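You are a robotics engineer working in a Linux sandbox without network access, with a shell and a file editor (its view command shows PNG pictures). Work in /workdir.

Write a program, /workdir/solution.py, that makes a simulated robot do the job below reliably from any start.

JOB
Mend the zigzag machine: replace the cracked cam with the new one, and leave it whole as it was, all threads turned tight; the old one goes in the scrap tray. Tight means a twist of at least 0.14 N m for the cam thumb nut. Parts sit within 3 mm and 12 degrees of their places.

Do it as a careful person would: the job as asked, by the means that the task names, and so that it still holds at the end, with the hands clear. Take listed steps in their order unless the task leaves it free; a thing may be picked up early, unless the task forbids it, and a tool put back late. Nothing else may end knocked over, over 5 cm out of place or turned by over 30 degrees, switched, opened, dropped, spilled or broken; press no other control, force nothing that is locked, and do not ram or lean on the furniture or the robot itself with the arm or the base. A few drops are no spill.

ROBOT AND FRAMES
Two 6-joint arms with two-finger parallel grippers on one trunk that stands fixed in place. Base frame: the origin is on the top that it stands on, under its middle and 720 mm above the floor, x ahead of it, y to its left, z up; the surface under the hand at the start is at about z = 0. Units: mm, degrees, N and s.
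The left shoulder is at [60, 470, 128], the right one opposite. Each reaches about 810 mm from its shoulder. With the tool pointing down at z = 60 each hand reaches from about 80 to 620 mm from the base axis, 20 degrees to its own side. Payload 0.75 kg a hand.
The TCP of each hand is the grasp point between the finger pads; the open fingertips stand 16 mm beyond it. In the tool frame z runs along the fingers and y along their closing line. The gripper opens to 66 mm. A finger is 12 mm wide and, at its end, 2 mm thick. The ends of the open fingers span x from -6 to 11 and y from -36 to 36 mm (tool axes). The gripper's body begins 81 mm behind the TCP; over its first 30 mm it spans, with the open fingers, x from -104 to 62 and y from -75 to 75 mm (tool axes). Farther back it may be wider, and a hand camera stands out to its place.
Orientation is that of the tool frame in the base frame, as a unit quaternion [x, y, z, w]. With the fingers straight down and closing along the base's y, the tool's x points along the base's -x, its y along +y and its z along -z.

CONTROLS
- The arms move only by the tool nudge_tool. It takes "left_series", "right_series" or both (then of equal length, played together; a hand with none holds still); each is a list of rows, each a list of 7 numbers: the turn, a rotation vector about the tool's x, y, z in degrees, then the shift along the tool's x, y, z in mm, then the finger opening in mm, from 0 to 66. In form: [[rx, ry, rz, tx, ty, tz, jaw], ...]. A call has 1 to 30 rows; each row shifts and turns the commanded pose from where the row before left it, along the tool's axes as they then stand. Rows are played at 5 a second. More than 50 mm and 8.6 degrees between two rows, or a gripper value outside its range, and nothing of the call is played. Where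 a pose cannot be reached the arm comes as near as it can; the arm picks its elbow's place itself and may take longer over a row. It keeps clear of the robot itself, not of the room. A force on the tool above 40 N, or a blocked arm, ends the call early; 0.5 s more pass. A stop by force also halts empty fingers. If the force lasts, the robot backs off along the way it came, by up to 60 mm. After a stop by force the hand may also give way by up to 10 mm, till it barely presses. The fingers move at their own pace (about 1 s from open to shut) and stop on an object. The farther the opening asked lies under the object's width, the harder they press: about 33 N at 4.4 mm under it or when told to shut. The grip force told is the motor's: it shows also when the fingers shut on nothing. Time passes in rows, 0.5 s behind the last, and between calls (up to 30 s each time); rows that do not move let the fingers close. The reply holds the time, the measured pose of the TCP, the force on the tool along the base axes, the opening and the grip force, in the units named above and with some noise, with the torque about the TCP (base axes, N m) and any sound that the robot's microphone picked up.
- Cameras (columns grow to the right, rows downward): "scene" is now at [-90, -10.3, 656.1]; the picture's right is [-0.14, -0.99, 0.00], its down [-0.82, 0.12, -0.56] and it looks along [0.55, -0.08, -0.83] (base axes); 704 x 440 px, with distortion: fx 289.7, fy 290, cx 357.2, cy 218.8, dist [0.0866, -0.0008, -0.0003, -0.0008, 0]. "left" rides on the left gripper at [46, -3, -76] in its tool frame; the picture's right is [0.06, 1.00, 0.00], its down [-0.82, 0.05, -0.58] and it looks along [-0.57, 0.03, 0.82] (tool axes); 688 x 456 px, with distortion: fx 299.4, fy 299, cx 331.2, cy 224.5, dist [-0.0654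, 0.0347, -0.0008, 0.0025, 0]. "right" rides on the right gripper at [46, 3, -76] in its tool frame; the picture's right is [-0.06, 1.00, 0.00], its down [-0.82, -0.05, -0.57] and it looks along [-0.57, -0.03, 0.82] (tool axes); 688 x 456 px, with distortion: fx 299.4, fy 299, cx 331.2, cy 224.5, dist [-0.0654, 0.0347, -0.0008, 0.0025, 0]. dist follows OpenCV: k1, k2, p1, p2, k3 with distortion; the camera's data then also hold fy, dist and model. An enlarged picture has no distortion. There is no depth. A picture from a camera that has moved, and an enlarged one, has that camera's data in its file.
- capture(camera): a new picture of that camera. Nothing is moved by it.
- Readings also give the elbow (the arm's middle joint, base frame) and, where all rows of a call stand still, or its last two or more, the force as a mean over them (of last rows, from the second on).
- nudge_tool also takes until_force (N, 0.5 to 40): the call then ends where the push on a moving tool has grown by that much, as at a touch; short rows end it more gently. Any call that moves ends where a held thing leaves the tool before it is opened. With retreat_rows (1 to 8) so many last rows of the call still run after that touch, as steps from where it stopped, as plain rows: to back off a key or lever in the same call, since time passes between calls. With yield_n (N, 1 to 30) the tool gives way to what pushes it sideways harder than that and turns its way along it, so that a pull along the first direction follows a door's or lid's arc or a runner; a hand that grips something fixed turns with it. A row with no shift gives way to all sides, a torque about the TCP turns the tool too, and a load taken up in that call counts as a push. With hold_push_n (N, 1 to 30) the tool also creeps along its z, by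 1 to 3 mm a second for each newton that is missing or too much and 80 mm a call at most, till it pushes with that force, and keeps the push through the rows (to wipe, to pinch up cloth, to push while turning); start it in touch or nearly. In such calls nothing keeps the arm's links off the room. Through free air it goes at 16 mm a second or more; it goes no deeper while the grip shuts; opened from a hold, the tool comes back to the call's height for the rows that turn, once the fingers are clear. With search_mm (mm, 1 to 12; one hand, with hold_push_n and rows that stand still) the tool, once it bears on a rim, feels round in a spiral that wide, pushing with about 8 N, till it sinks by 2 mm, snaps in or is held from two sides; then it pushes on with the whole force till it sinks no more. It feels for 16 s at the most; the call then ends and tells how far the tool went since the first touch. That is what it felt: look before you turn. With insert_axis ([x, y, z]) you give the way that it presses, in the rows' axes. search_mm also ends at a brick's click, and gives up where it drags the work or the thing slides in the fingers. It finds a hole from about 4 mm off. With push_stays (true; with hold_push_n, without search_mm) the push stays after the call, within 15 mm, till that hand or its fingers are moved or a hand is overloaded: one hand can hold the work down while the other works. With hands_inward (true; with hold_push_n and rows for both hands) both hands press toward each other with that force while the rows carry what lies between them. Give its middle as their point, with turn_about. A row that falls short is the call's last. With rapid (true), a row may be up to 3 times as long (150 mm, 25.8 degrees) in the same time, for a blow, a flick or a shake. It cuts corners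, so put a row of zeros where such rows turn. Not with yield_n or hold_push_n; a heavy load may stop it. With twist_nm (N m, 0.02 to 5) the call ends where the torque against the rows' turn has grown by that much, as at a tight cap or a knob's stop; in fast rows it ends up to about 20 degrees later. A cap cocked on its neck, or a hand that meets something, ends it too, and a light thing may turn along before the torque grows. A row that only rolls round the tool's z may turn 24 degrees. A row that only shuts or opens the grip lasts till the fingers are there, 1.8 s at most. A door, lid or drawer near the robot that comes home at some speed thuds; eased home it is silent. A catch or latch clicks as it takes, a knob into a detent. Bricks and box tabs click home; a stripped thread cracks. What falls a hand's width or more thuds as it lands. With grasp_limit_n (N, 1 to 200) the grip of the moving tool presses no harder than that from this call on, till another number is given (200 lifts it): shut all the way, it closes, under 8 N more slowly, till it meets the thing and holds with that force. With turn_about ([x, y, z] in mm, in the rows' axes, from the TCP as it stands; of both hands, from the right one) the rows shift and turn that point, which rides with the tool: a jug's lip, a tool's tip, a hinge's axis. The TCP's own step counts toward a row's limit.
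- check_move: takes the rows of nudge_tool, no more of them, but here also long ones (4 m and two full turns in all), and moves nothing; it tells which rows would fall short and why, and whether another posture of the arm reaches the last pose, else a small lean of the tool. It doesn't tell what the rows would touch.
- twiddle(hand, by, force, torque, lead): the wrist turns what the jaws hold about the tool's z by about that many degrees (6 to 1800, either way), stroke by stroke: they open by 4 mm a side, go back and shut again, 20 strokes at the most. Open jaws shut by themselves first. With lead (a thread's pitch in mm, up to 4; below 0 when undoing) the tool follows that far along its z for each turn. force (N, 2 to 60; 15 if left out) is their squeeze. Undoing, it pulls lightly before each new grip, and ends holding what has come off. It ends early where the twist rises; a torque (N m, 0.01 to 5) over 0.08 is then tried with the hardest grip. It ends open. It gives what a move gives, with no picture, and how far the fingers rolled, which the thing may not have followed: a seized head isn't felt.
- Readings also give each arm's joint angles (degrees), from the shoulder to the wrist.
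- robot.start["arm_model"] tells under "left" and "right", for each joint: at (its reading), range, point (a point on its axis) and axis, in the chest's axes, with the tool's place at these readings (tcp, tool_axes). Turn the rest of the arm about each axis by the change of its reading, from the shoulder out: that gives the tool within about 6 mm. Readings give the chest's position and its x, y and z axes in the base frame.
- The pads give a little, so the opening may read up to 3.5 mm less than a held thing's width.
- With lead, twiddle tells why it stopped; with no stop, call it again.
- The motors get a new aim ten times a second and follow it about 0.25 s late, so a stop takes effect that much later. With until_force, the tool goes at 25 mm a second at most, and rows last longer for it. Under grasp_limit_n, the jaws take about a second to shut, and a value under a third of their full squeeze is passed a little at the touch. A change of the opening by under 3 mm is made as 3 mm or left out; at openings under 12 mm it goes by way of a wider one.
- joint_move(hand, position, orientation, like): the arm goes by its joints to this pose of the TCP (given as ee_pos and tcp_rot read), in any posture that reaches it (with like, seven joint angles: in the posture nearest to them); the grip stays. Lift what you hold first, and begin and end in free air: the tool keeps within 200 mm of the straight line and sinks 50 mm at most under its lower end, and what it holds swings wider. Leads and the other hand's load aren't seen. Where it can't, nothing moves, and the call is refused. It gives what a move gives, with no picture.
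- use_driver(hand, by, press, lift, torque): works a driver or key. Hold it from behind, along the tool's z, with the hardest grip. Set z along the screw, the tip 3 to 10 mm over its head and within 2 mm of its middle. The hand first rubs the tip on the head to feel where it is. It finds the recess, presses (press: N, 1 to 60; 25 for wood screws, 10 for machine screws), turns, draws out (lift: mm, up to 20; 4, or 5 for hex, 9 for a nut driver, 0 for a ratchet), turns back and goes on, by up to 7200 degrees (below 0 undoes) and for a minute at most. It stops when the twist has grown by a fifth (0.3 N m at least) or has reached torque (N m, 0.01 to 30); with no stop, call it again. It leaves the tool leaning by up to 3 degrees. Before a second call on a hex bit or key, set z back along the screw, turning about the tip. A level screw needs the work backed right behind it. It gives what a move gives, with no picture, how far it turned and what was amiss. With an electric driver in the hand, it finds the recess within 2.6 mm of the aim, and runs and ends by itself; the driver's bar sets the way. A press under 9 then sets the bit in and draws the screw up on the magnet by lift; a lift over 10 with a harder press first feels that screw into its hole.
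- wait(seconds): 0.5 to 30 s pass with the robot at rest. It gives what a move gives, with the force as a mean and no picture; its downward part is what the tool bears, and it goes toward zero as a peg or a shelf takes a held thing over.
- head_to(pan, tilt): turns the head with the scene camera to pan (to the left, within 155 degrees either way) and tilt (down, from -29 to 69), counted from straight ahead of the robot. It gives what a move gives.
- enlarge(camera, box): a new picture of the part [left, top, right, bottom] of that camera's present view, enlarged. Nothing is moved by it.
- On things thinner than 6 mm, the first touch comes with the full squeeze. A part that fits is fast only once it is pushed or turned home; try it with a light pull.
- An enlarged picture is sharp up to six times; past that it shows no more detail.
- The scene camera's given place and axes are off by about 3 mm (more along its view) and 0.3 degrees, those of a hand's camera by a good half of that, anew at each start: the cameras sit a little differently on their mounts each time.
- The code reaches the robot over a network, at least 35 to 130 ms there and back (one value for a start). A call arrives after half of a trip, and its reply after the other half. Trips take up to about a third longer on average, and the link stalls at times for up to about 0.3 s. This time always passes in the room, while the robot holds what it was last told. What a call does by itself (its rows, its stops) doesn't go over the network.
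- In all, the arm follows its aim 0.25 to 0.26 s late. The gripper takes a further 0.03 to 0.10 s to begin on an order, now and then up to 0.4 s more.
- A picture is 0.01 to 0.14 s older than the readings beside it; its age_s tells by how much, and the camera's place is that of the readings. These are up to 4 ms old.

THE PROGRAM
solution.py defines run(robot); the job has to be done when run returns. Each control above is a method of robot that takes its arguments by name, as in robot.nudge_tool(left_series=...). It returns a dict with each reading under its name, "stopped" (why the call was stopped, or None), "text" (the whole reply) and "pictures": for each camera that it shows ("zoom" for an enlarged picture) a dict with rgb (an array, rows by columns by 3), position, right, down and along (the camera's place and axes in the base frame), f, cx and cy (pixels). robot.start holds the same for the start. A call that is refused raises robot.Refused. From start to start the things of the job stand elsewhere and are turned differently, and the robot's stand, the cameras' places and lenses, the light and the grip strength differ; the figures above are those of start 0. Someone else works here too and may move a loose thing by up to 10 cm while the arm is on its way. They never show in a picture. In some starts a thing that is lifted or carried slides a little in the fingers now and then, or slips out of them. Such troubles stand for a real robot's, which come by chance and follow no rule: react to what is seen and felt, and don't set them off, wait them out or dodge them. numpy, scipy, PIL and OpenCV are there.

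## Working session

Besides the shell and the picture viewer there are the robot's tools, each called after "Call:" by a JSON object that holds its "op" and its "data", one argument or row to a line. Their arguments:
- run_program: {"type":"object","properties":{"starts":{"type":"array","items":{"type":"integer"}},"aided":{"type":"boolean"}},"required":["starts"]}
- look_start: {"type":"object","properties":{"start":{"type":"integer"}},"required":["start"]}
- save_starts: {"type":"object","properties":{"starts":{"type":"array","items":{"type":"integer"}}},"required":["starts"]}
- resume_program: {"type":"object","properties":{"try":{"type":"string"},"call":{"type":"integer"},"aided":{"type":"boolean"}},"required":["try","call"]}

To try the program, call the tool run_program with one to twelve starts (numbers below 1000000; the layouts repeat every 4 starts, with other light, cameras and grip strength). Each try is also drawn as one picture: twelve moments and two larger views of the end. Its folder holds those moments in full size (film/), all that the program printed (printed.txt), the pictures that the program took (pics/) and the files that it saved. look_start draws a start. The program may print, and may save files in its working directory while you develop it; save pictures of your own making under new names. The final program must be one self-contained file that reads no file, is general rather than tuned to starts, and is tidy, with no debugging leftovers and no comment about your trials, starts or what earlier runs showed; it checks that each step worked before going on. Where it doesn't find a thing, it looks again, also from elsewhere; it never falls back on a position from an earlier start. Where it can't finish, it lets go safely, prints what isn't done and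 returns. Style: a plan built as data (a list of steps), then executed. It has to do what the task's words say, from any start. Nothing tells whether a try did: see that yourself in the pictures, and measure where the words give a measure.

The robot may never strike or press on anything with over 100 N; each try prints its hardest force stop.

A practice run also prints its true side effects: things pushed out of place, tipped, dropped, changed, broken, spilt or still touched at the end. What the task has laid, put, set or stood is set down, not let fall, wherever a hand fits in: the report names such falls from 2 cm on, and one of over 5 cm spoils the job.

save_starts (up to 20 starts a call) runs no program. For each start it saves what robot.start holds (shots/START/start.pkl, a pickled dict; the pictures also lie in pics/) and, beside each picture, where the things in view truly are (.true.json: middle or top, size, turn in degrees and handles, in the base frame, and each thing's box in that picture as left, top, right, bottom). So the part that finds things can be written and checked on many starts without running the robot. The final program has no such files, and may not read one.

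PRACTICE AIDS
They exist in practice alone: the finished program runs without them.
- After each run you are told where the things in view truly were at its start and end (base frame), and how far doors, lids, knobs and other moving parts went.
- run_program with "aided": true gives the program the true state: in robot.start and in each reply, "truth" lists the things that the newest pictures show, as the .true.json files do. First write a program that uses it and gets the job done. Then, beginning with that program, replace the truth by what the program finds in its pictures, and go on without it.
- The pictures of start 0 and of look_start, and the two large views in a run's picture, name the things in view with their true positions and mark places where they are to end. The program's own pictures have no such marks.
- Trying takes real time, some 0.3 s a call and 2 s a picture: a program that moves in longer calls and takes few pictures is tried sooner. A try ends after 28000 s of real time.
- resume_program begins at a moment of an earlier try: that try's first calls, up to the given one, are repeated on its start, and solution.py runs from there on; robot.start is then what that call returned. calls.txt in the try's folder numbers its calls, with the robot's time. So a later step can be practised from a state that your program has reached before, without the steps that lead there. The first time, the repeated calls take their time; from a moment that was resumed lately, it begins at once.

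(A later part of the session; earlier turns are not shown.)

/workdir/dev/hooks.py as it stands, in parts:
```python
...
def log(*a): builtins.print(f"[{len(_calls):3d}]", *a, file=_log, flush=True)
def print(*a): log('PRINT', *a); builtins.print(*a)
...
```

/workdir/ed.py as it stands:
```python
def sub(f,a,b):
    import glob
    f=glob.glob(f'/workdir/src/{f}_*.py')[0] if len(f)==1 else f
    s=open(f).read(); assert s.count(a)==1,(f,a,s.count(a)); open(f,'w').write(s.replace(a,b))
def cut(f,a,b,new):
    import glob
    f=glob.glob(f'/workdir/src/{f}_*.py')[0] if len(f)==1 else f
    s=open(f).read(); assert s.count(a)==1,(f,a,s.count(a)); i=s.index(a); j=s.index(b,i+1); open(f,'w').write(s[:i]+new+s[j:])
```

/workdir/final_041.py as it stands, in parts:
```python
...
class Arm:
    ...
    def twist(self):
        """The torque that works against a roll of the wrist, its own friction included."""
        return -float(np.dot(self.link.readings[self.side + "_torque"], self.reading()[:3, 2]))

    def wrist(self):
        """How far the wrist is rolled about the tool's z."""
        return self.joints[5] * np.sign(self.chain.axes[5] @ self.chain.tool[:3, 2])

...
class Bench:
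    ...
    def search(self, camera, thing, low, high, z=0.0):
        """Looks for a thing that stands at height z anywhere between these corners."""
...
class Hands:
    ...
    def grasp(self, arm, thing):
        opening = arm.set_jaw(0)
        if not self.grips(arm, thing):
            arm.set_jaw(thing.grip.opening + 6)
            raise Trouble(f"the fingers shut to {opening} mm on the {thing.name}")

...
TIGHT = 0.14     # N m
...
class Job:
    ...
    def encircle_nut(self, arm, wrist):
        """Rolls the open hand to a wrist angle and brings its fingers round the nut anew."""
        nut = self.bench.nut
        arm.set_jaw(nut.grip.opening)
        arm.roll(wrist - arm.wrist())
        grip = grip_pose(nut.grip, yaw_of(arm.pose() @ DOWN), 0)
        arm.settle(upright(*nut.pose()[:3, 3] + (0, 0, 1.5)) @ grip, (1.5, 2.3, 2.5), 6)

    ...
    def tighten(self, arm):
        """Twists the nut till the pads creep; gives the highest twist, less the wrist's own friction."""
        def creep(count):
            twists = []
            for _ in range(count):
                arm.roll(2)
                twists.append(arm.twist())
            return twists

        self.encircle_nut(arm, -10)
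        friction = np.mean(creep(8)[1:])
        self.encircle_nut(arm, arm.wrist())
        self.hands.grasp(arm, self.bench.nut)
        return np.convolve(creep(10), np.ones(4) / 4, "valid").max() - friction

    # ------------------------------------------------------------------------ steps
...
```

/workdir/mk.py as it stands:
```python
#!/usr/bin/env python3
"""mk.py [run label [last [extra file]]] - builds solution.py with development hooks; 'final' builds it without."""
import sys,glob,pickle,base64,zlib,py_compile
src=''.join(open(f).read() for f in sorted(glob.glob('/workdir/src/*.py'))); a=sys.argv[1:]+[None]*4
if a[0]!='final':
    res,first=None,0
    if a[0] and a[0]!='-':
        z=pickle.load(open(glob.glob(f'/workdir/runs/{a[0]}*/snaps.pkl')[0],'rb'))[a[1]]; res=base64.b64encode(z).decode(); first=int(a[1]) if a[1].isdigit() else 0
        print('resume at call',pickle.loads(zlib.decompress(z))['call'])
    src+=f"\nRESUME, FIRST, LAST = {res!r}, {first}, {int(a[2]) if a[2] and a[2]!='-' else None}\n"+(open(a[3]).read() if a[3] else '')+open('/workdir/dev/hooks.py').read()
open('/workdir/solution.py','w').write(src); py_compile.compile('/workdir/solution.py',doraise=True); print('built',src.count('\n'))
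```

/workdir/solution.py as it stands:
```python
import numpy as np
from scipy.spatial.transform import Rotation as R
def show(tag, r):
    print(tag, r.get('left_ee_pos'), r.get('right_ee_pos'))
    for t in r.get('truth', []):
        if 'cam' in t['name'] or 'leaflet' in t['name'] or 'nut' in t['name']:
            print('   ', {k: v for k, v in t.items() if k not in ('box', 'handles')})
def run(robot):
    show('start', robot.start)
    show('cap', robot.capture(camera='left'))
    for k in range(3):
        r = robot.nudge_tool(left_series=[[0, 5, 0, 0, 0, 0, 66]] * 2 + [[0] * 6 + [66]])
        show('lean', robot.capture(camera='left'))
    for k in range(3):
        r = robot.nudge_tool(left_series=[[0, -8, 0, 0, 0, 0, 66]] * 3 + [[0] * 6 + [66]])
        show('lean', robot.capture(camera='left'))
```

Call:
{"op": "resume_program", "data": {
  "try": "043_start131",
  "call": 363,
  "aided": true
}}

```text
start 131: the program ran to its end; ended at 524 s after 13 calls; force stops 0; side effects: none; picture: runs/044_start131/film.png
truly, at the start (base frame, mm): new cam middle [165.0, 320.0, 8.0], turned -65.0 degrees; top cover middle [195.0, 57.0, 230.0], turned -90.0 degrees; scrap tray top [145.0, -260.0, 4.0], turned -90.0 degrees; leaflet middle [427.0, -336.0, 133.0], turned -93.0 degrees; fabric bolt middle [360.0, -800.0, 203.0], turned -91.0 degrees; scrap tray middle [145.0, -260.0, 13.0], turned -90.0 degrees
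truly, at the end (base frame, mm): new cam middle [195.0, 5.0, 209.0], turned -90.0 degrees; scallop cam middle [557.0, -182.0, 8.0], turned -71.0 degrees; top cover middle [524.0, 431.0, 40.0], turned -82.0 degrees; cam thumb nut middle [366.0, 383.0, 6.0], turned 107.0 degrees; cracked cam middle [148.0, -256.0, 12.0], turned -110.0 degrees; scrap tray top [145.0, -260.0, 4.0], turned -90.0 degrees; zigzag machine middle [195.0, 55.0, 122.0], turned -90.0 degrees; leaflet middle [427.0, -336.0, 133.0], turned -93.0 degrees; fabric bolt middle [360.0, -800.0, 203.0], turned -91.0 degrees; scrap tray middle [145.0, -260.0, 13.0], turned -90.0 degrees
 'foot_top_z': [201.0, 217.0]}
    {'name': 'scallop cam', 'centre': [557.0, -182.0, 8.0], 'size': [45.0, 45.0, 16.0], 'yaw': -71.0, 'tilt': 180, 'foot_top_z': [0.0, 16.0]}
    {'name': 'leaflet', 'centre': [427.0, -336.0, 133.0], 'size': [420.0, 193.0, 265.0], 'yaw': -93.0, 'tilt': 0, 'foot_top_z': [0.0, 265.0]}
lean None None
    {'name': 'new cam', 'centre': [195.0, 5.0, 209.0], 'size': [45.0, 45.0, 16.0], 'yaw': -90.0, 'tilt': 0, 'foot_top_z': [201.0, 217.0]}
    {'name': 'scallop cam', 'centre': [557.0, -182.0, 8.0], 'size': [45.0, 45.0, 16.0], 'yaw': -71.0, 'tilt': 180, 'foot_top_z': [0.0, 16.0]}
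    {'name': 'leaflet', 'centre': [427.0, -336.0, 133.0], 'size': [420.0, 193.0, 265.0], 'yaw': -93.0, 'tilt': 0, 'foot_top_z': [0.0, 265.0]}
lean None None
    {'name': 'new cam', 'centre': [195.0, 5.0, 209.0], 'size': [45.0, 45.0, 16.0], 'yaw': -90.0, 'tilt': 0, 'foot_top_z': [201.0, 217.0]}
    {'name': 'scallop cam', 'centre': [557.0, -182.0, 8.0], 'size': [45.0, 45.0, 16.0], 'yaw': -71.0, 'tilt': 180, 'foot_top_z': [0.0, 16.0]}
    {'name': 'leaflet', 'centre': [427.0, -336.0, 133.0], 'size': [420.0, 193.0, 265.0], 'yaw': -93.0, 'tilt': 0, 'foot_top_z': [0.0, 265.0]}
lean None None
    {'name': 'new cam', 'centre': [195.0, 5.0, 209.0], 'size': [45.0, 45.0, 16.0], 'yaw': -90.0, 'tilt': 0, 'foot_top_z': [201.0, 217.0]}
    {'name': 'scallop cam', 'centre': [557.0, -182.0, 8.0], 'size': [45.0, 45.0, 16.0], 'yaw': -71.0, 'tilt': 180, 'foot_top_z': [0.0, 16.0]}
    {'name': 'leaflet', 'centre': [427.0, -336.0, 133.0], 'size': [420.0, 193.0, 265.0], 'yaw': -93.0, 'tilt': 0, 'foot_top_z': [0.0, 265.0]}
lean None None
    {'name': 'new cam', 'centre': [195.0, 5.0, 209.0], 'size': [45.0, 45.0, 16.0], 'yaw': -90.0, 'tilt': 0, 'foot_top_z': [201.0, 217.0]}
    {'name': 'scallop cam', 'centre': [557.0, -182.0, 8.0], 'size': [45.0, 45.0, 16.0], 'yaw': -71.0, 'tilt': 180, 'foot_top_z': [0.0, 16.0]}
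    {'name': 'leaflet', 'centre': [427.0, -336.0, 133.0], 'size': [420.0, 193.0, 265.0], 'yaw': -93.0, 'tilt': 0, 'foot_top_z': [0.0, 265.0]}
lean None None
    {'name': 'new cam', 'centre': [195.0, 5.0, 209.0], 'size': [45.0, 45.0, 16.0], 'yaw': -90.0, 'tilt': 0, 'foot_top_z': [201.0, 217.0]}
    {'name': 'scallop cam', 'centre': [557.0, -182.0, 8.0], 'size': [45.0, 45.0, 16.0], 'yaw': -71.0, 'tilt': 180, 'foot_top_z': [0.0, 16.0]}
    {'name': 'leaflet', 'centre': [427.0, -336.0, 133.0], 'size': [420.0, 193.0, 265.0], 'yaw': -93.0, 'tilt': 0, 'foot_top_z': [0.0, 265.0]}
```

```bash
cd /workdir && ./mk.py final && cmp solution.py final_041.py && echo same; python3 - <<'EOF'
import glob,re,numpy as np
rows=[]
for d in sorted(glob.glob('/workdir/runs/03[1-9]_start*')+glob.glob('/workdir/runs/040_start*')):
    try: L=open(d+'/log.txt').read().split('\n')
    except: continue
    idx=[i for i,l in enumerate(L) if 'holds a twist' in l]
    if not idx: continue
    seq=[]
    for l in L[:idx[0]][::-1]:
        if ' roll ' in l and '[2]' in l.replace('[2.]','[2]'):
            T=re.search(r' T \[(.*?)\]',l).group(1); T=[float(x) for x in T.split(',')]
            j=re.search(r'jaw ([\d.]+)/([\d.-]+)',l)
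            seq.append((T[2],float(j.group(1)),float(j.group(2))))
        if len(seq)==18: break
    seq=np.array(seq[::-1])
    if len(seq)<18: continue
    tw=re.search(r'twist of ([\d.]+)',L[idx[0]]).group(1)
    print(d.split('/')[-1], tw, 'grip',seq[-1,2], 'fr',seq[1:8,0].mean().round(3),'sd',seq[1:8,0].std().round(3), 'held',(seq[8:,0]-seq[1:8,0].mean()).round(2))
EOF
```

```text
built 1599
same
032_start69 0.25 grip 32.7 fr 0.127 sd 0.021 held [0.27 0.23 0.22 0.27 0.28 0.22 0.21 0.16 0.14 0.14]
032_start70 0.24 grip 33.5 fr 0.121 sd 0.03 held [0.18 0.25 0.31 0.18 0.21 0.24 0.14 0.07 0.11 0.13]
032_start71 0.24 grip 33.0 fr 0.127 sd 0.024 held [0.26 0.23 0.19 0.19 0.2  0.2  0.07 0.07 0.13 0.06]
032_start72 0.21 grip 33.7 fr 0.106 sd 0.021 held [0.14 0.15 0.18 0.23 0.22 0.22 0.23 0.19 0.09 0.06]
032_start73 0.27 grip 33.2 fr 0.094 sd 0.028 held [0.24 0.21 0.22 0.16 0.18 0.28 0.27 0.24 0.29 0.25]
032_start74 0.26 grip 33.3 fr 0.13 sd 0.014 held [0.21 0.27 0.28 0.24 0.25 0.2  0.17 0.13 0.11 0.12]
032_start75 0.26 grip 33.1 fr 0.103 sd 0.025 held [0.26 0.32 0.23 0.23 0.22 0.18 0.18 0.12 0.1  0.14]
032_start76 0.26 grip 32.8 fr 0.12 sd 0.019 held [0.21 0.22 0.22 0.31 0.26 0.26 0.2  0.19 0.21 0.18]
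032_start77 0.22 grip 32.6 fr 0.111 sd 0.02 held [0.12 0.2  0.18 0.23 0.21 0.23 0.16 0.24 0.23 0.15]
032_start78 0.21 grip 33.2 fr 0.11 sd 0.031 held [0.17 0.2  0.23 0.21 0.19 0.13 0.08 0.13 0.16 0.19]
032_start79 0.22 grip 33.2 fr 0.09 sd 0.031 held [0.14 0.21 0.2  0.26 0.21 0.23 0.15 0.14 0.13 0.12]
032_start80 0.27 grip 32.9 fr 0.116 sd 0.02 held [0.15 0.24 0.25 0.27 0.28 0.26 0.25 0.22 0.21 0.13]
034_start81 0.29 grip 32.9 fr 0.106 sd 0.017 held [0.18 0.15 0.25 0.29 0.3  0.3  0.22 0.22 0.25 0.16]
034_start82 0.24 grip 33.1 fr 0.114 sd 0.028 held [0.21 0.25 0.28 0.22 0.16 0.14 0.11 0.13 0.12 0.14]
034_start83 0.22 grip 33.0 fr 0.11 sd 0.036 held [0.22 0.19 0.25 0.2  0.22 0.1  0.14 0.13 0.17 0.18]
034_start85 0.28 grip 33.0 fr 0.116 sd 0.013 held [0.23 0.27 0.21 0.34 0.23 0.29 0.23 0.22 0.15 0.22]
034_start86 0.22 grip 33.3 fr 0.127 sd 0.031 held [0.21 0.24 0.19 0.21 0.18 0.19 0.08 0.16 0.12 0.14]
035_start87 0.27 grip 33.4 fr 0.13 sd 0.028 held [0.18 0.23 0.25 0.29 0.3  0.22 0.23 0.21 0.22 0.18]
035_start89 0.28 grip 33.0 fr 0.114 sd 0.023 held [0.3  0.27 0.3  0.24 0.3  0.21 0.15 0.2  0.2  0.16]
035_start90 0.26 grip 33.0 fr 0.13 sd 0.027 held [0.11 0.16 0.22 0.18 0.18 0.25 0.21 0.27 0.32 0.28]
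036_start100 0.32 grip 32.7 fr 0.116 sd 0.037 held [0.25 0.27 0.35 0.28 0.33 0.33 0.25 0.2  0.22 0.17]
036_start101 0.28 grip 32.7 fr 0.119 sd 0.017 held [0.15 0.19 0.24 0.24 0.33 0.27 0.27 0.25 0.21 0.17]
036_start102 0.26 grip 32.8 fr 0.129 sd 0.017 held [0.21 0.3  0.27 0.25 0.25 0.17 0.15 0.12 0.08 0.18]
036_start91 0.21 grip 33.4 fr 0.109 sd 0.033 held [0.21 0.22 0.18 0.18 0.16 0.13 0.07 0.01 0.12 0.17]
036_start92 0.22 grip 33.3 fr 0.139 sd 0.019 held [0.16 0.19 0.24 0.26 0.23 0.22 0.15 0.16 0.14 0.16]
036_start93 0.25 grip 32.9 fr 0.117 sd 0.022 held [0.13 0.13 0.21 0.25 0.25 0.25 0.22 0.19 0.11 0.14]
036_start94 0.27 grip 32.7 fr 0.111 sd 0.02 held [0.1  0.14 0.22 0.17 0.24 0.27 0.2  0.25 0.37 0.28]
036_start95 0.22 grip 32.9 fr 0.107 sd 0.032 held [0.14 0.2  0.24 0.19 0.14 0.13 0.16 0.22 0.21 0.26]
036_start96 0.28 grip 33.4 fr 0.121 sd 0.025 held [0.11 0.18 0.22 0.28 0.28 0.27 0.27 0.23 0.14 0.15]
036_start97 0.31 grip 33.2 fr 0.103 sd 0.037 held [0.21 0.29 0.29 0.32 0.29 0.35 0.24 0.27 0.23 0.18]
036_start98 0.21 grip 33.0 fr 0.129 sd 0.029 held [0.18 0.22 0.21 0.22 0.13 0.13 0.01 0.16 0.16 0.23]
036_start99 0.29 grip 33.4 fr 0.101 sd 0.022 held [0.29 0.27 0.3  0.29 0.28 0.26 0.26 0.15 0.19 0.16]
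```

```bash
cd /workdir && python3 - <<'EOF'
import sys; sys.path.insert(0,'/workdir')
from ed import *
sub('i','''        """Twists the nut till the pads creep; gives the highest twist, less the wrist's own friction."""''',
'''        """Twists the nut till the pads creep, with new grips while the margin is slim; gives the highest net twist."""''')
sub('i','''        self.encircle_nut(arm, -10)
        friction = np.mean(creep(8)[1:])
        self.encircle_nut(arm, arm.wrist())
        self.hands.grasp(arm, self.bench.nut)
        return np.convolve(creep(10), np.ones(4) / 4, "valid").max() - friction
''','''        highest = 0.0
        for _ in range(3):
            self.encircle_nut(arm, -10)
            wrist_friction = np.mean(creep(8)[1:])
            self.encircle_nut(arm, arm.wrist())
            self.hands.grasp(arm, self.bench.nut)
            highest = max(highest, np.convolve(creep(10), np.ones(4) / 4, "valid").max() - wrist_friction)
            if highest > TIGHT + .08:
                break
        return highest
''')
EOF
./mk.py final && diff final_041.py solution.py; python3 -m pyflakes solution.py 2>/dev/null; awk 'length>125' solution.py | wc -l; cp solution.py final_045.py; cp -r src src_045
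```

```text
built 1604
1444c1444
<         """Twists the nut till the pads creep; gives the highest twist, less the wrist's own friction."""
---
>         """Twists the nut till the pads creep, with new grips while the margin is slim; gives the highest net twist."""
1452,1456c1452,1461
<         self.encircle_nut(arm, -10)
<         friction = np.mean(creep(8)[1:])
<         self.encircle_nut(arm, arm.wrist())
<         self.hands.grasp(arm, self.bench.nut)
<         return np.convolve(creep(10), np.ones(4) / 4, "valid").max() - friction
---
>         highest = 0.0
>         for _ in range(3):
>             self.encircle_nut(arm, -10)
>             wrist_friction = np.mean(creep(8)[1:])
>             self.encircle_nut(arm, arm.wrist())
>             self.hands.grasp(arm, self.bench.nut)
>             highest = max(highest, np.convolve(creep(10), np.ones(4) / 4, "valid").max() - wrist_friction)
>             if highest > TIGHT + .08:
>                 break
>         return highest
0
```

Call:
{"op": "run_program", "data": {
  "starts": [139,140,141,142,143,144,145,146,147,148,149,150]
}}

```text
start 139: the program ran to its end; ended at 658 s after 495 calls; force stops 0; side effects: none; picture: runs/045_start139/film.png
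truly, at the start (base frame, mm): new cam middle [165.0, 320.0, 8.0], turned -65.0 degrees; top cover middle [195.0, 57.0, 230.0], turned -90.0 degrees; scrap tray top [145.0, -260.0, 4.0], turned -90.0 degrees; leaflet middle [427.0, -336.0, 133.0], turned -93.0 degrees; fabric bolt middle [360.0, -800.0, 203.0], turned -91.0 degrees; scrap tray middle [145.0, -260.0, 13.0], turned -90.0 degrees
truly, at the end (base frame, mm): top cover middle [196.0, 57.0, 230.0], turned -90.0 degrees; cracked cam middle [147.0, -258.0, 12.0], turned -111.0 degrees; scrap tray top [145.0, -260.0, 4.0], turned -90.0 degrees; leaflet middle [427.0, -336.0, 133.0], turned -93.0 degrees; fabric bolt middle [360.0, -800.0, 203.0], turned -91.0 degrees; scrap tray middle [145.0, -260.0, 13.0], turned -90.0 degrees
the nut holds a twist of 0.26 N m
Done: the new cam is in, the machine is whole and the cracked cam lies in the tray.

start 140: the program ran to its end; ended at 1014 s after 592 calls; force stops 0; side effects: none; picture: runs/045_start140/film.png
truly, at the start (base frame, mm): new cam middle [165.0, 320.0, 8.0], turned -65.0 degrees; top cover middle [195.0, 57.0, 230.0], turned -90.0 degrees; scrap tray top [145.0, -260.0, 4.0], turned -90.0 degrees; leaflet middle [411.0, -307.0, 133.0], turned -86.0 degrees; fabric bolt middle [360.0, -800.0, 203.0], turned -91.0 degrees; scrap tray middle [145.0, -260.0, 13.0], turned -90.0 degrees
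truly, at the end (base frame, mm): new cam middle [165.0, 320.0, 8.0], turned -65.0 degrees; scallop cam middle [200.0, 98.0, 214.0], turned -48.0 degrees; top cover middle [511.0, 429.0, 40.0], turned -60.0 degrees; cam thumb nut middle [360.0, 383.0, 6.0], turned -165.0 degrees; cracked cam middle [195.0, 5.0, 209.0], turned -90.0 degrees; scrap tray top [145.0, -260.0, 4.0], turned -90.0 degrees; leaflet middle [411.0, -307.0, 133.0], turned -86.0 degrees; fabric bolt middle [360.0, -800.0, 203.0], turned -91.0 degrees; scrap tray middle [145.0, -260.0, 13.0], turned -90.0 degrees
take the scallop cam off: the left arm was stopped: stopped in row 7 (left hand): the held thing left the tool; the commanded pose is now the measured one
take the scallop cam off: the scallop cam is nowhere to be seen
take the scallop cam off: the scallop cam is nowhere to be seen
take the scallop cam off: the scallop cam is nowhere to be seen
take the scallop cam off: the scallop cam is nowhere to be seen
Not done: take the scallop cam off; lay the cracked cam in the scrap tray; fit the new cam; put the scallop cam back; screw the thumb nut on tight; put the cover back; see that the cracked cam still lies in the tray.

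start 141: the program ran to its end; ended at 682 s after 618 calls; force stops 0; side effects: none; picture: runs/045_start141/film.png
truly, at the start (base frame, mm): new cam middle [165.0, 320.0, 8.0], turned -65.0 degrees; top cover middle [195.0, 57.0, 230.0], turned -90.0 degrees; scrap tray top [145.0, -260.0, 4.0], turned -90.0 degrees; leaflet middle [425.0, -315.0, 133.0], turned -81.0 degrees; fabric bolt middle [360.0, -800.0, 203.0], turned -91.0 degrees; scrap tray middle [145.0, -260.0, 13.0], turned -90.0 degrees
truly, at the end (base frame, mm): top cover middle [195.0, 58.0, 230.0], turned -90.0 degrees; cracked cam middle [147.0, -256.0, 12.0], turned -111.0 degrees; scrap tray top [145.0, -260.0, 4.0], turned -90.0 degrees; leaflet middle [425.0, -315.0, 133.0], turned -81.0 degrees; fabric bolt middle [360.0, -800.0, 203.0], turned -91.0 degrees; scrap tray middle [145.0, -260.0, 13.0], turned -90.0 degrees
the nut holds a twist of 0.29 N m
Done: the new cam is in, the machine is whole and the cracked cam lies in the tray.

start 142: the program ran to its end; ended at 712 s after 554 calls; force stops 0; side effects: none; picture: runs/045_start142/film.png
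truly, at the start (base frame, mm): new cam middle [165.0, 320.0, 8.0], turned -65.0 degrees; top cover middle [195.0, 57.0, 230.0], turned -90.0 degrees; scrap tray top [145.0, -260.0, 4.0], turned -90.0 degrees; leaflet middle [464.0, -315.0, 133.0], turned -74.0 degrees; fabric bolt middle [360.0, -800.0, 203.0], turned -91.0 degrees; scrap tray middle [145.0, -260.0, 13.0], turned -90.0 degrees
truly, at the end (base frame, mm): top cover middle [195.0, 58.0, 230.0], turned -90.0 degrees; cracked cam middle [150.0, -257.0, 12.0], turned -112.0 degrees; scrap tray top [145.0, -260.0, 4.0], turned -90.0 degrees; leaflet middle [464.0, -315.0, 133.0], turned -74.0 degrees; fabric bolt middle [360.0, -800.0, 203.0], turned -91.0 degrees; scrap tray middle [145.0, -260.0, 13.0], turned -90.0 degrees
the nut holds a twist of 0.23 N m
Done: the new cam is in, the machine is whole and the cracked cam lies in the tray.

start 143: the program ran to its end; ended at 690 s after 518 calls; force stops 0; side effects: none; picture: runs/045_start143/film.png
truly, at the start (base frame, mm): new cam middle [165.0, 320.0, 8.0], turned -65.0 degrees; top cover middle [195.0, 57.0, 230.0], turned -90.0 degrees; scrap tray top [145.0, -260.0, 4.0], turned -90.0 degrees; leaflet middle [427.0, -336.0, 133.0], turned -93.0 degrees; fabric bolt middle [360.0, -800.0, 203.0], turned -91.0 degrees; scrap tray middle [145.0, -260.0, 13.0], turned -90.0 degrees
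truly, at the end (base frame, mm): top cover middle [195.0, 58.0, 230.0], turned -90.0 degrees; cracked cam middle [147.0, -256.0, 12.0], turned -110.0 degrees; scrap tray top [145.0, -260.0, 4.0], turned -90.0 degrees; leaflet middle [427.0, -336.0, 133.0], turned -93.0 degrees; fabric bolt middle [360.0, -800.0, 203.0], turned -91.0 degrees; scrap tray middle [145.0, -260.0, 13.0], turned -90.0 degrees
the nut holds a twist of 0.30 N m
Done: the new cam is in, the machine is whole and the cracked cam lies in the tray.

start 144: the program ran to its end; ended at 678 s after 535 calls; force stops 0; side effects: none; picture: runs/045_start144/film.png
truly, at the start (base frame, mm): new cam middle [165.0, 320.0, 8.0], turned -65.0 degrees; top cover middle [195.0, 57.0, 230.0], turned -90.0 degrees; scrap tray top [145.0, -260.0, 4.0], turned -90.0 degrees; leaflet middle [411.0, -307.0, 133.0], turned -86.0 degrees; fabric bolt middle [360.0, -800.0, 203.0], turned -91.0 degrees; scrap tray middle [145.0, -260.0, 13.0], turned -90.0 degrees
truly, at the end (base frame, mm): top cover middle [196.0, 57.0, 230.0], turned -90.0 degrees; cracked cam middle [147.0, -259.0, 12.0], turned -111.0 degrees; scrap tray top [145.0, -260.0, 4.0], turned -90.0 degrees; leaflet middle [411.0, -307.0, 133.0], turned -86.0 degrees; fabric bolt middle [360.0, -800.0, 203.0], turned -91.0 degrees; scrap tray middle [145.0, -260.0, 13.0], turned -90.0 degrees
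the nut holds a twist of 0.22 N m
Done: the new cam is in, the machine is whole and the cracked cam lies in the tray.

start 145: the program ran to its end; ended at 691 s after 493 calls; force stops 0; side effects: none; picture: runs/045_start145/film.png
truly, at the start (base frame, mm): new cam middle [165.0, 320.0, 8.0], turned -65.0 degrees; top cover middle [195.0, 57.0, 230.0], turned -90.0 degrees; scrap tray top [145.0, -260.0, 4.0], turned -90.0 degrees; leaflet middle [425.0, -315.0, 133.0], turned -81.0 degrees; fabric bolt middle [360.0, -800.0, 203.0], turned -91.0 degrees; scrap tray middle [145.0, -260.0, 13.0], turned -90.0 degrees
truly, at the end (base frame, mm): top cover middle [195.0, 57.0, 230.0], turned -90.0 degrees; cracked cam middle [149.0, -256.0, 12.0], turned -111.0 degrees; scrap tray top [145.0, -260.0, 4.0], turned -90.0 degrees; leaflet middle [425.0, -315.0, 133.0], turned -81.0 degrees; fabric bolt middle [360.0, -800.0, 203.0], turned -91.0 degrees; scrap tray middle [145.0, -260.0, 13.0], turned -90.0 degrees
the nut holds a twist of 0.24 N m
Done: the new cam is in, the machine is whole and the cracked cam lies in the tray.

start 146: the program ran to its end; ended at 757 s after 568 calls; force stops 0; side effects: none; picture: runs/045_start146/film.png
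truly, at the start (base frame, mm): new cam middle [165.0, 320.0, 8.0], turned -65.0 degrees; top cover middle [195.0, 57.0, 230.0], turned -90.0 degrees; scrap tray top [145.0, -260.0, 4.0], turned -90.0 degrees; leaflet middle [464.0, -315.0, 133.0], turned -74.0 degrees; fabric bolt middle [360.0, -800.0, 203.0], turned -91.0 degrees; scrap tray middle [145.0, -260.0, 13.0], turned -90.0 degrees
truly, at the end (base frame, mm): top cover middle [195.0, 58.0, 230.0], turned -90.0 degrees; cracked cam middle [150.0, -258.0, 12.0], turned -111.0 degrees; scrap tray top [145.0, -260.0, 4.0], turned -90.0 degrees; leaflet middle [464.0, -315.0, 133.0], turned -74.0 degrees; fabric bolt middle [360.0, -800.0, 203.0], turned -91.0 degrees; scrap tray middle [145.0, -260.0, 13.0], turned -90.0 degrees
the nut holds a twist of 0.22 N m
Done: the new cam is in, the machine is whole and the cracked cam lies in the tray.

start 147: the program ran to its end; ended at 748 s after 591 calls; force stops 0; side effects: none; picture: runs/045_start147/film.png
truly, at the start (base frame, mm): new cam middle [165.0, 320.0, 8.0], turned -65.0 degrees; top cover middle [195.0, 57.0, 230.0], turned -90.0 degrees; scrap tray top [145.0, -260.0, 4.0], turned -90.0 degrees; leaflet middle [427.0, -336.0, 133.0], turned -93.0 degrees; fabric bolt middle [360.0, -800.0, 203.0], turned -91.0 degrees; scrap tray middle [145.0, -260.0, 13.0], turned -90.0 degrees
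truly, at the end (base frame, mm): top cover middle [195.0, 58.0, 230.0], turned -90.0 degrees; cracked cam middle [146.0, -253.0, 12.0], turned -110.0 degrees; scrap tray top [145.0, -260.0, 4.0], turned -90.0 degrees; leaflet middle [427.0, -336.0, 133.0], turned -93.0 degrees; fabric bolt middle [360.0, -800.0, 203.0], turned -91.0 degrees; scrap tray middle [145.0, -260.0, 13.0], turned -90.0 degrees
fit the new cam: the new cam is not where it was
the nut holds a twist of 0.25 N m
Done: the new cam is in, the machine is whole and the cracked cam lies in the tray.

start 148: the program ran to its end; ended at 722 s after 578 calls; force stops 0; side effects: none; picture: runs/045_start148/film.png
truly, at the start (base frame, mm): new cam middle [165.0, 320.0, 8.0], turned -65.0 degrees; top cover middle [195.0, 57.0, 230.0], turned -90.0 degrees; scrap tray top [145.0, -260.0, 4.0], turned -90.0 degrees; leaflet middle [411.0, -307.0, 133.0], turned -86.0 degrees; fabric bolt middle [360.0, -800.0, 203.0], turned -91.0 degrees; scrap tray middle [145.0, -260.0, 13.0], turned -90.0 degrees
truly, at the end (base frame, mm): top cover middle [195.0, 57.0, 230.0], turned -90.0 degrees; cracked cam middle [149.0, -257.0, 12.0], turned -111.0 degrees; scrap tray top [145.0, -260.0, 4.0], turned -90.0 degrees; leaflet middle [411.0, -307.0, 133.0], turned -86.0 degrees; fabric bolt middle [360.0, -800.0, 203.0], turned -91.0 degrees; scrap tray middle [145.0, -260.0, 13.0], turned -90.0 degrees
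put the scallop cam back: the scallop cam is not where it was
the nut holds a twist of 0.26 N m
Done: the new cam is in, the machine is whole and the cracked cam lies in the tray.

start 149: the program ran to its end; ended at 658 s after 584 calls; force stops 0; side effects: none; picture: runs/045_start149/film.png
truly, at the start (base frame, mm): new cam middle [165.0, 320.0, 8.0], turned -65.0 degrees; top cover middle [195.0, 57.0, 230.0], turned -90.0 degrees; scrap tray top [145.0, -260.0, 4.0], turned -90.0 degrees; leaflet middle [425.0, -315.0, 133.0], turned -81.0 degrees; fabric bolt middle [360.0, -800.0, 203.0], turned -91.0 degrees; scrap tray middle [145.0, -260.0, 13.0], turned -90.0 degrees
truly, at the end (base frame, mm): top cover middle [195.0, 58.0, 230.0], turned -90.0 degrees; cracked cam middle [147.0, -253.0, 12.0], turned -111.0 degrees; scrap tray top [145.0, -260.0, 4.0], turned -90.0 degrees; leaflet middle [425.0, -315.0, 133.0], turned -81.0 degrees; fabric bolt middle [360.0, -800.0, 203.0], turned -91.0 degrees; scrap tray middle [145.0, -260.0, 13.0], turned -90.0 degrees
the nut holds a twist of 0.22 N m
Done: the new cam is in, the machine is whole and the cracked cam lies in the tray.

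start 150: the program ran to its end; ended at 728 s after 544 calls; force stops 0; side effects: none; picture: runs/045_start150/film.png
truly, at the start (base frame, mm): new cam middle [165.0, 320.0, 8.0], turned -65.0 degrees; top cover middle [195.0, 57.0, 230.0], turned -90.0 degrees; scrap tray top [145.0, -260.0, 4.0], turned -90.0 degrees; leaflet middle [464.0, -315.0, 133.0], turned -74.0 degrees; fabric bolt middle [360.0, -800.0, 203.0], turned -91.0 degrees; scrap tray middle [145.0, -260.0, 13.0], turned -90.0 degrees
truly, at the end (base frame, mm): top cover middle [196.0, 57.0, 230.0], turned -90.0 degrees; cracked cam middle [149.0, -259.0, 12.0], turned -111.0 degrees; scrap tray top [145.0, -260.0, 4.0], turned -90.0 degrees; leaflet middle [464.0, -315.0, 133.0], turned -74.0 degrees; fabric bolt middle [360.0, -800.0, 203.0], turned -91.0 degrees; scrap tray middle [145.0, -260.0, 13.0], turned -90.0 degrees
the nut holds a twist of 0.24 N m
Done: the new cam is in, the machine is whole and the cracked cam lies in the tray.
```

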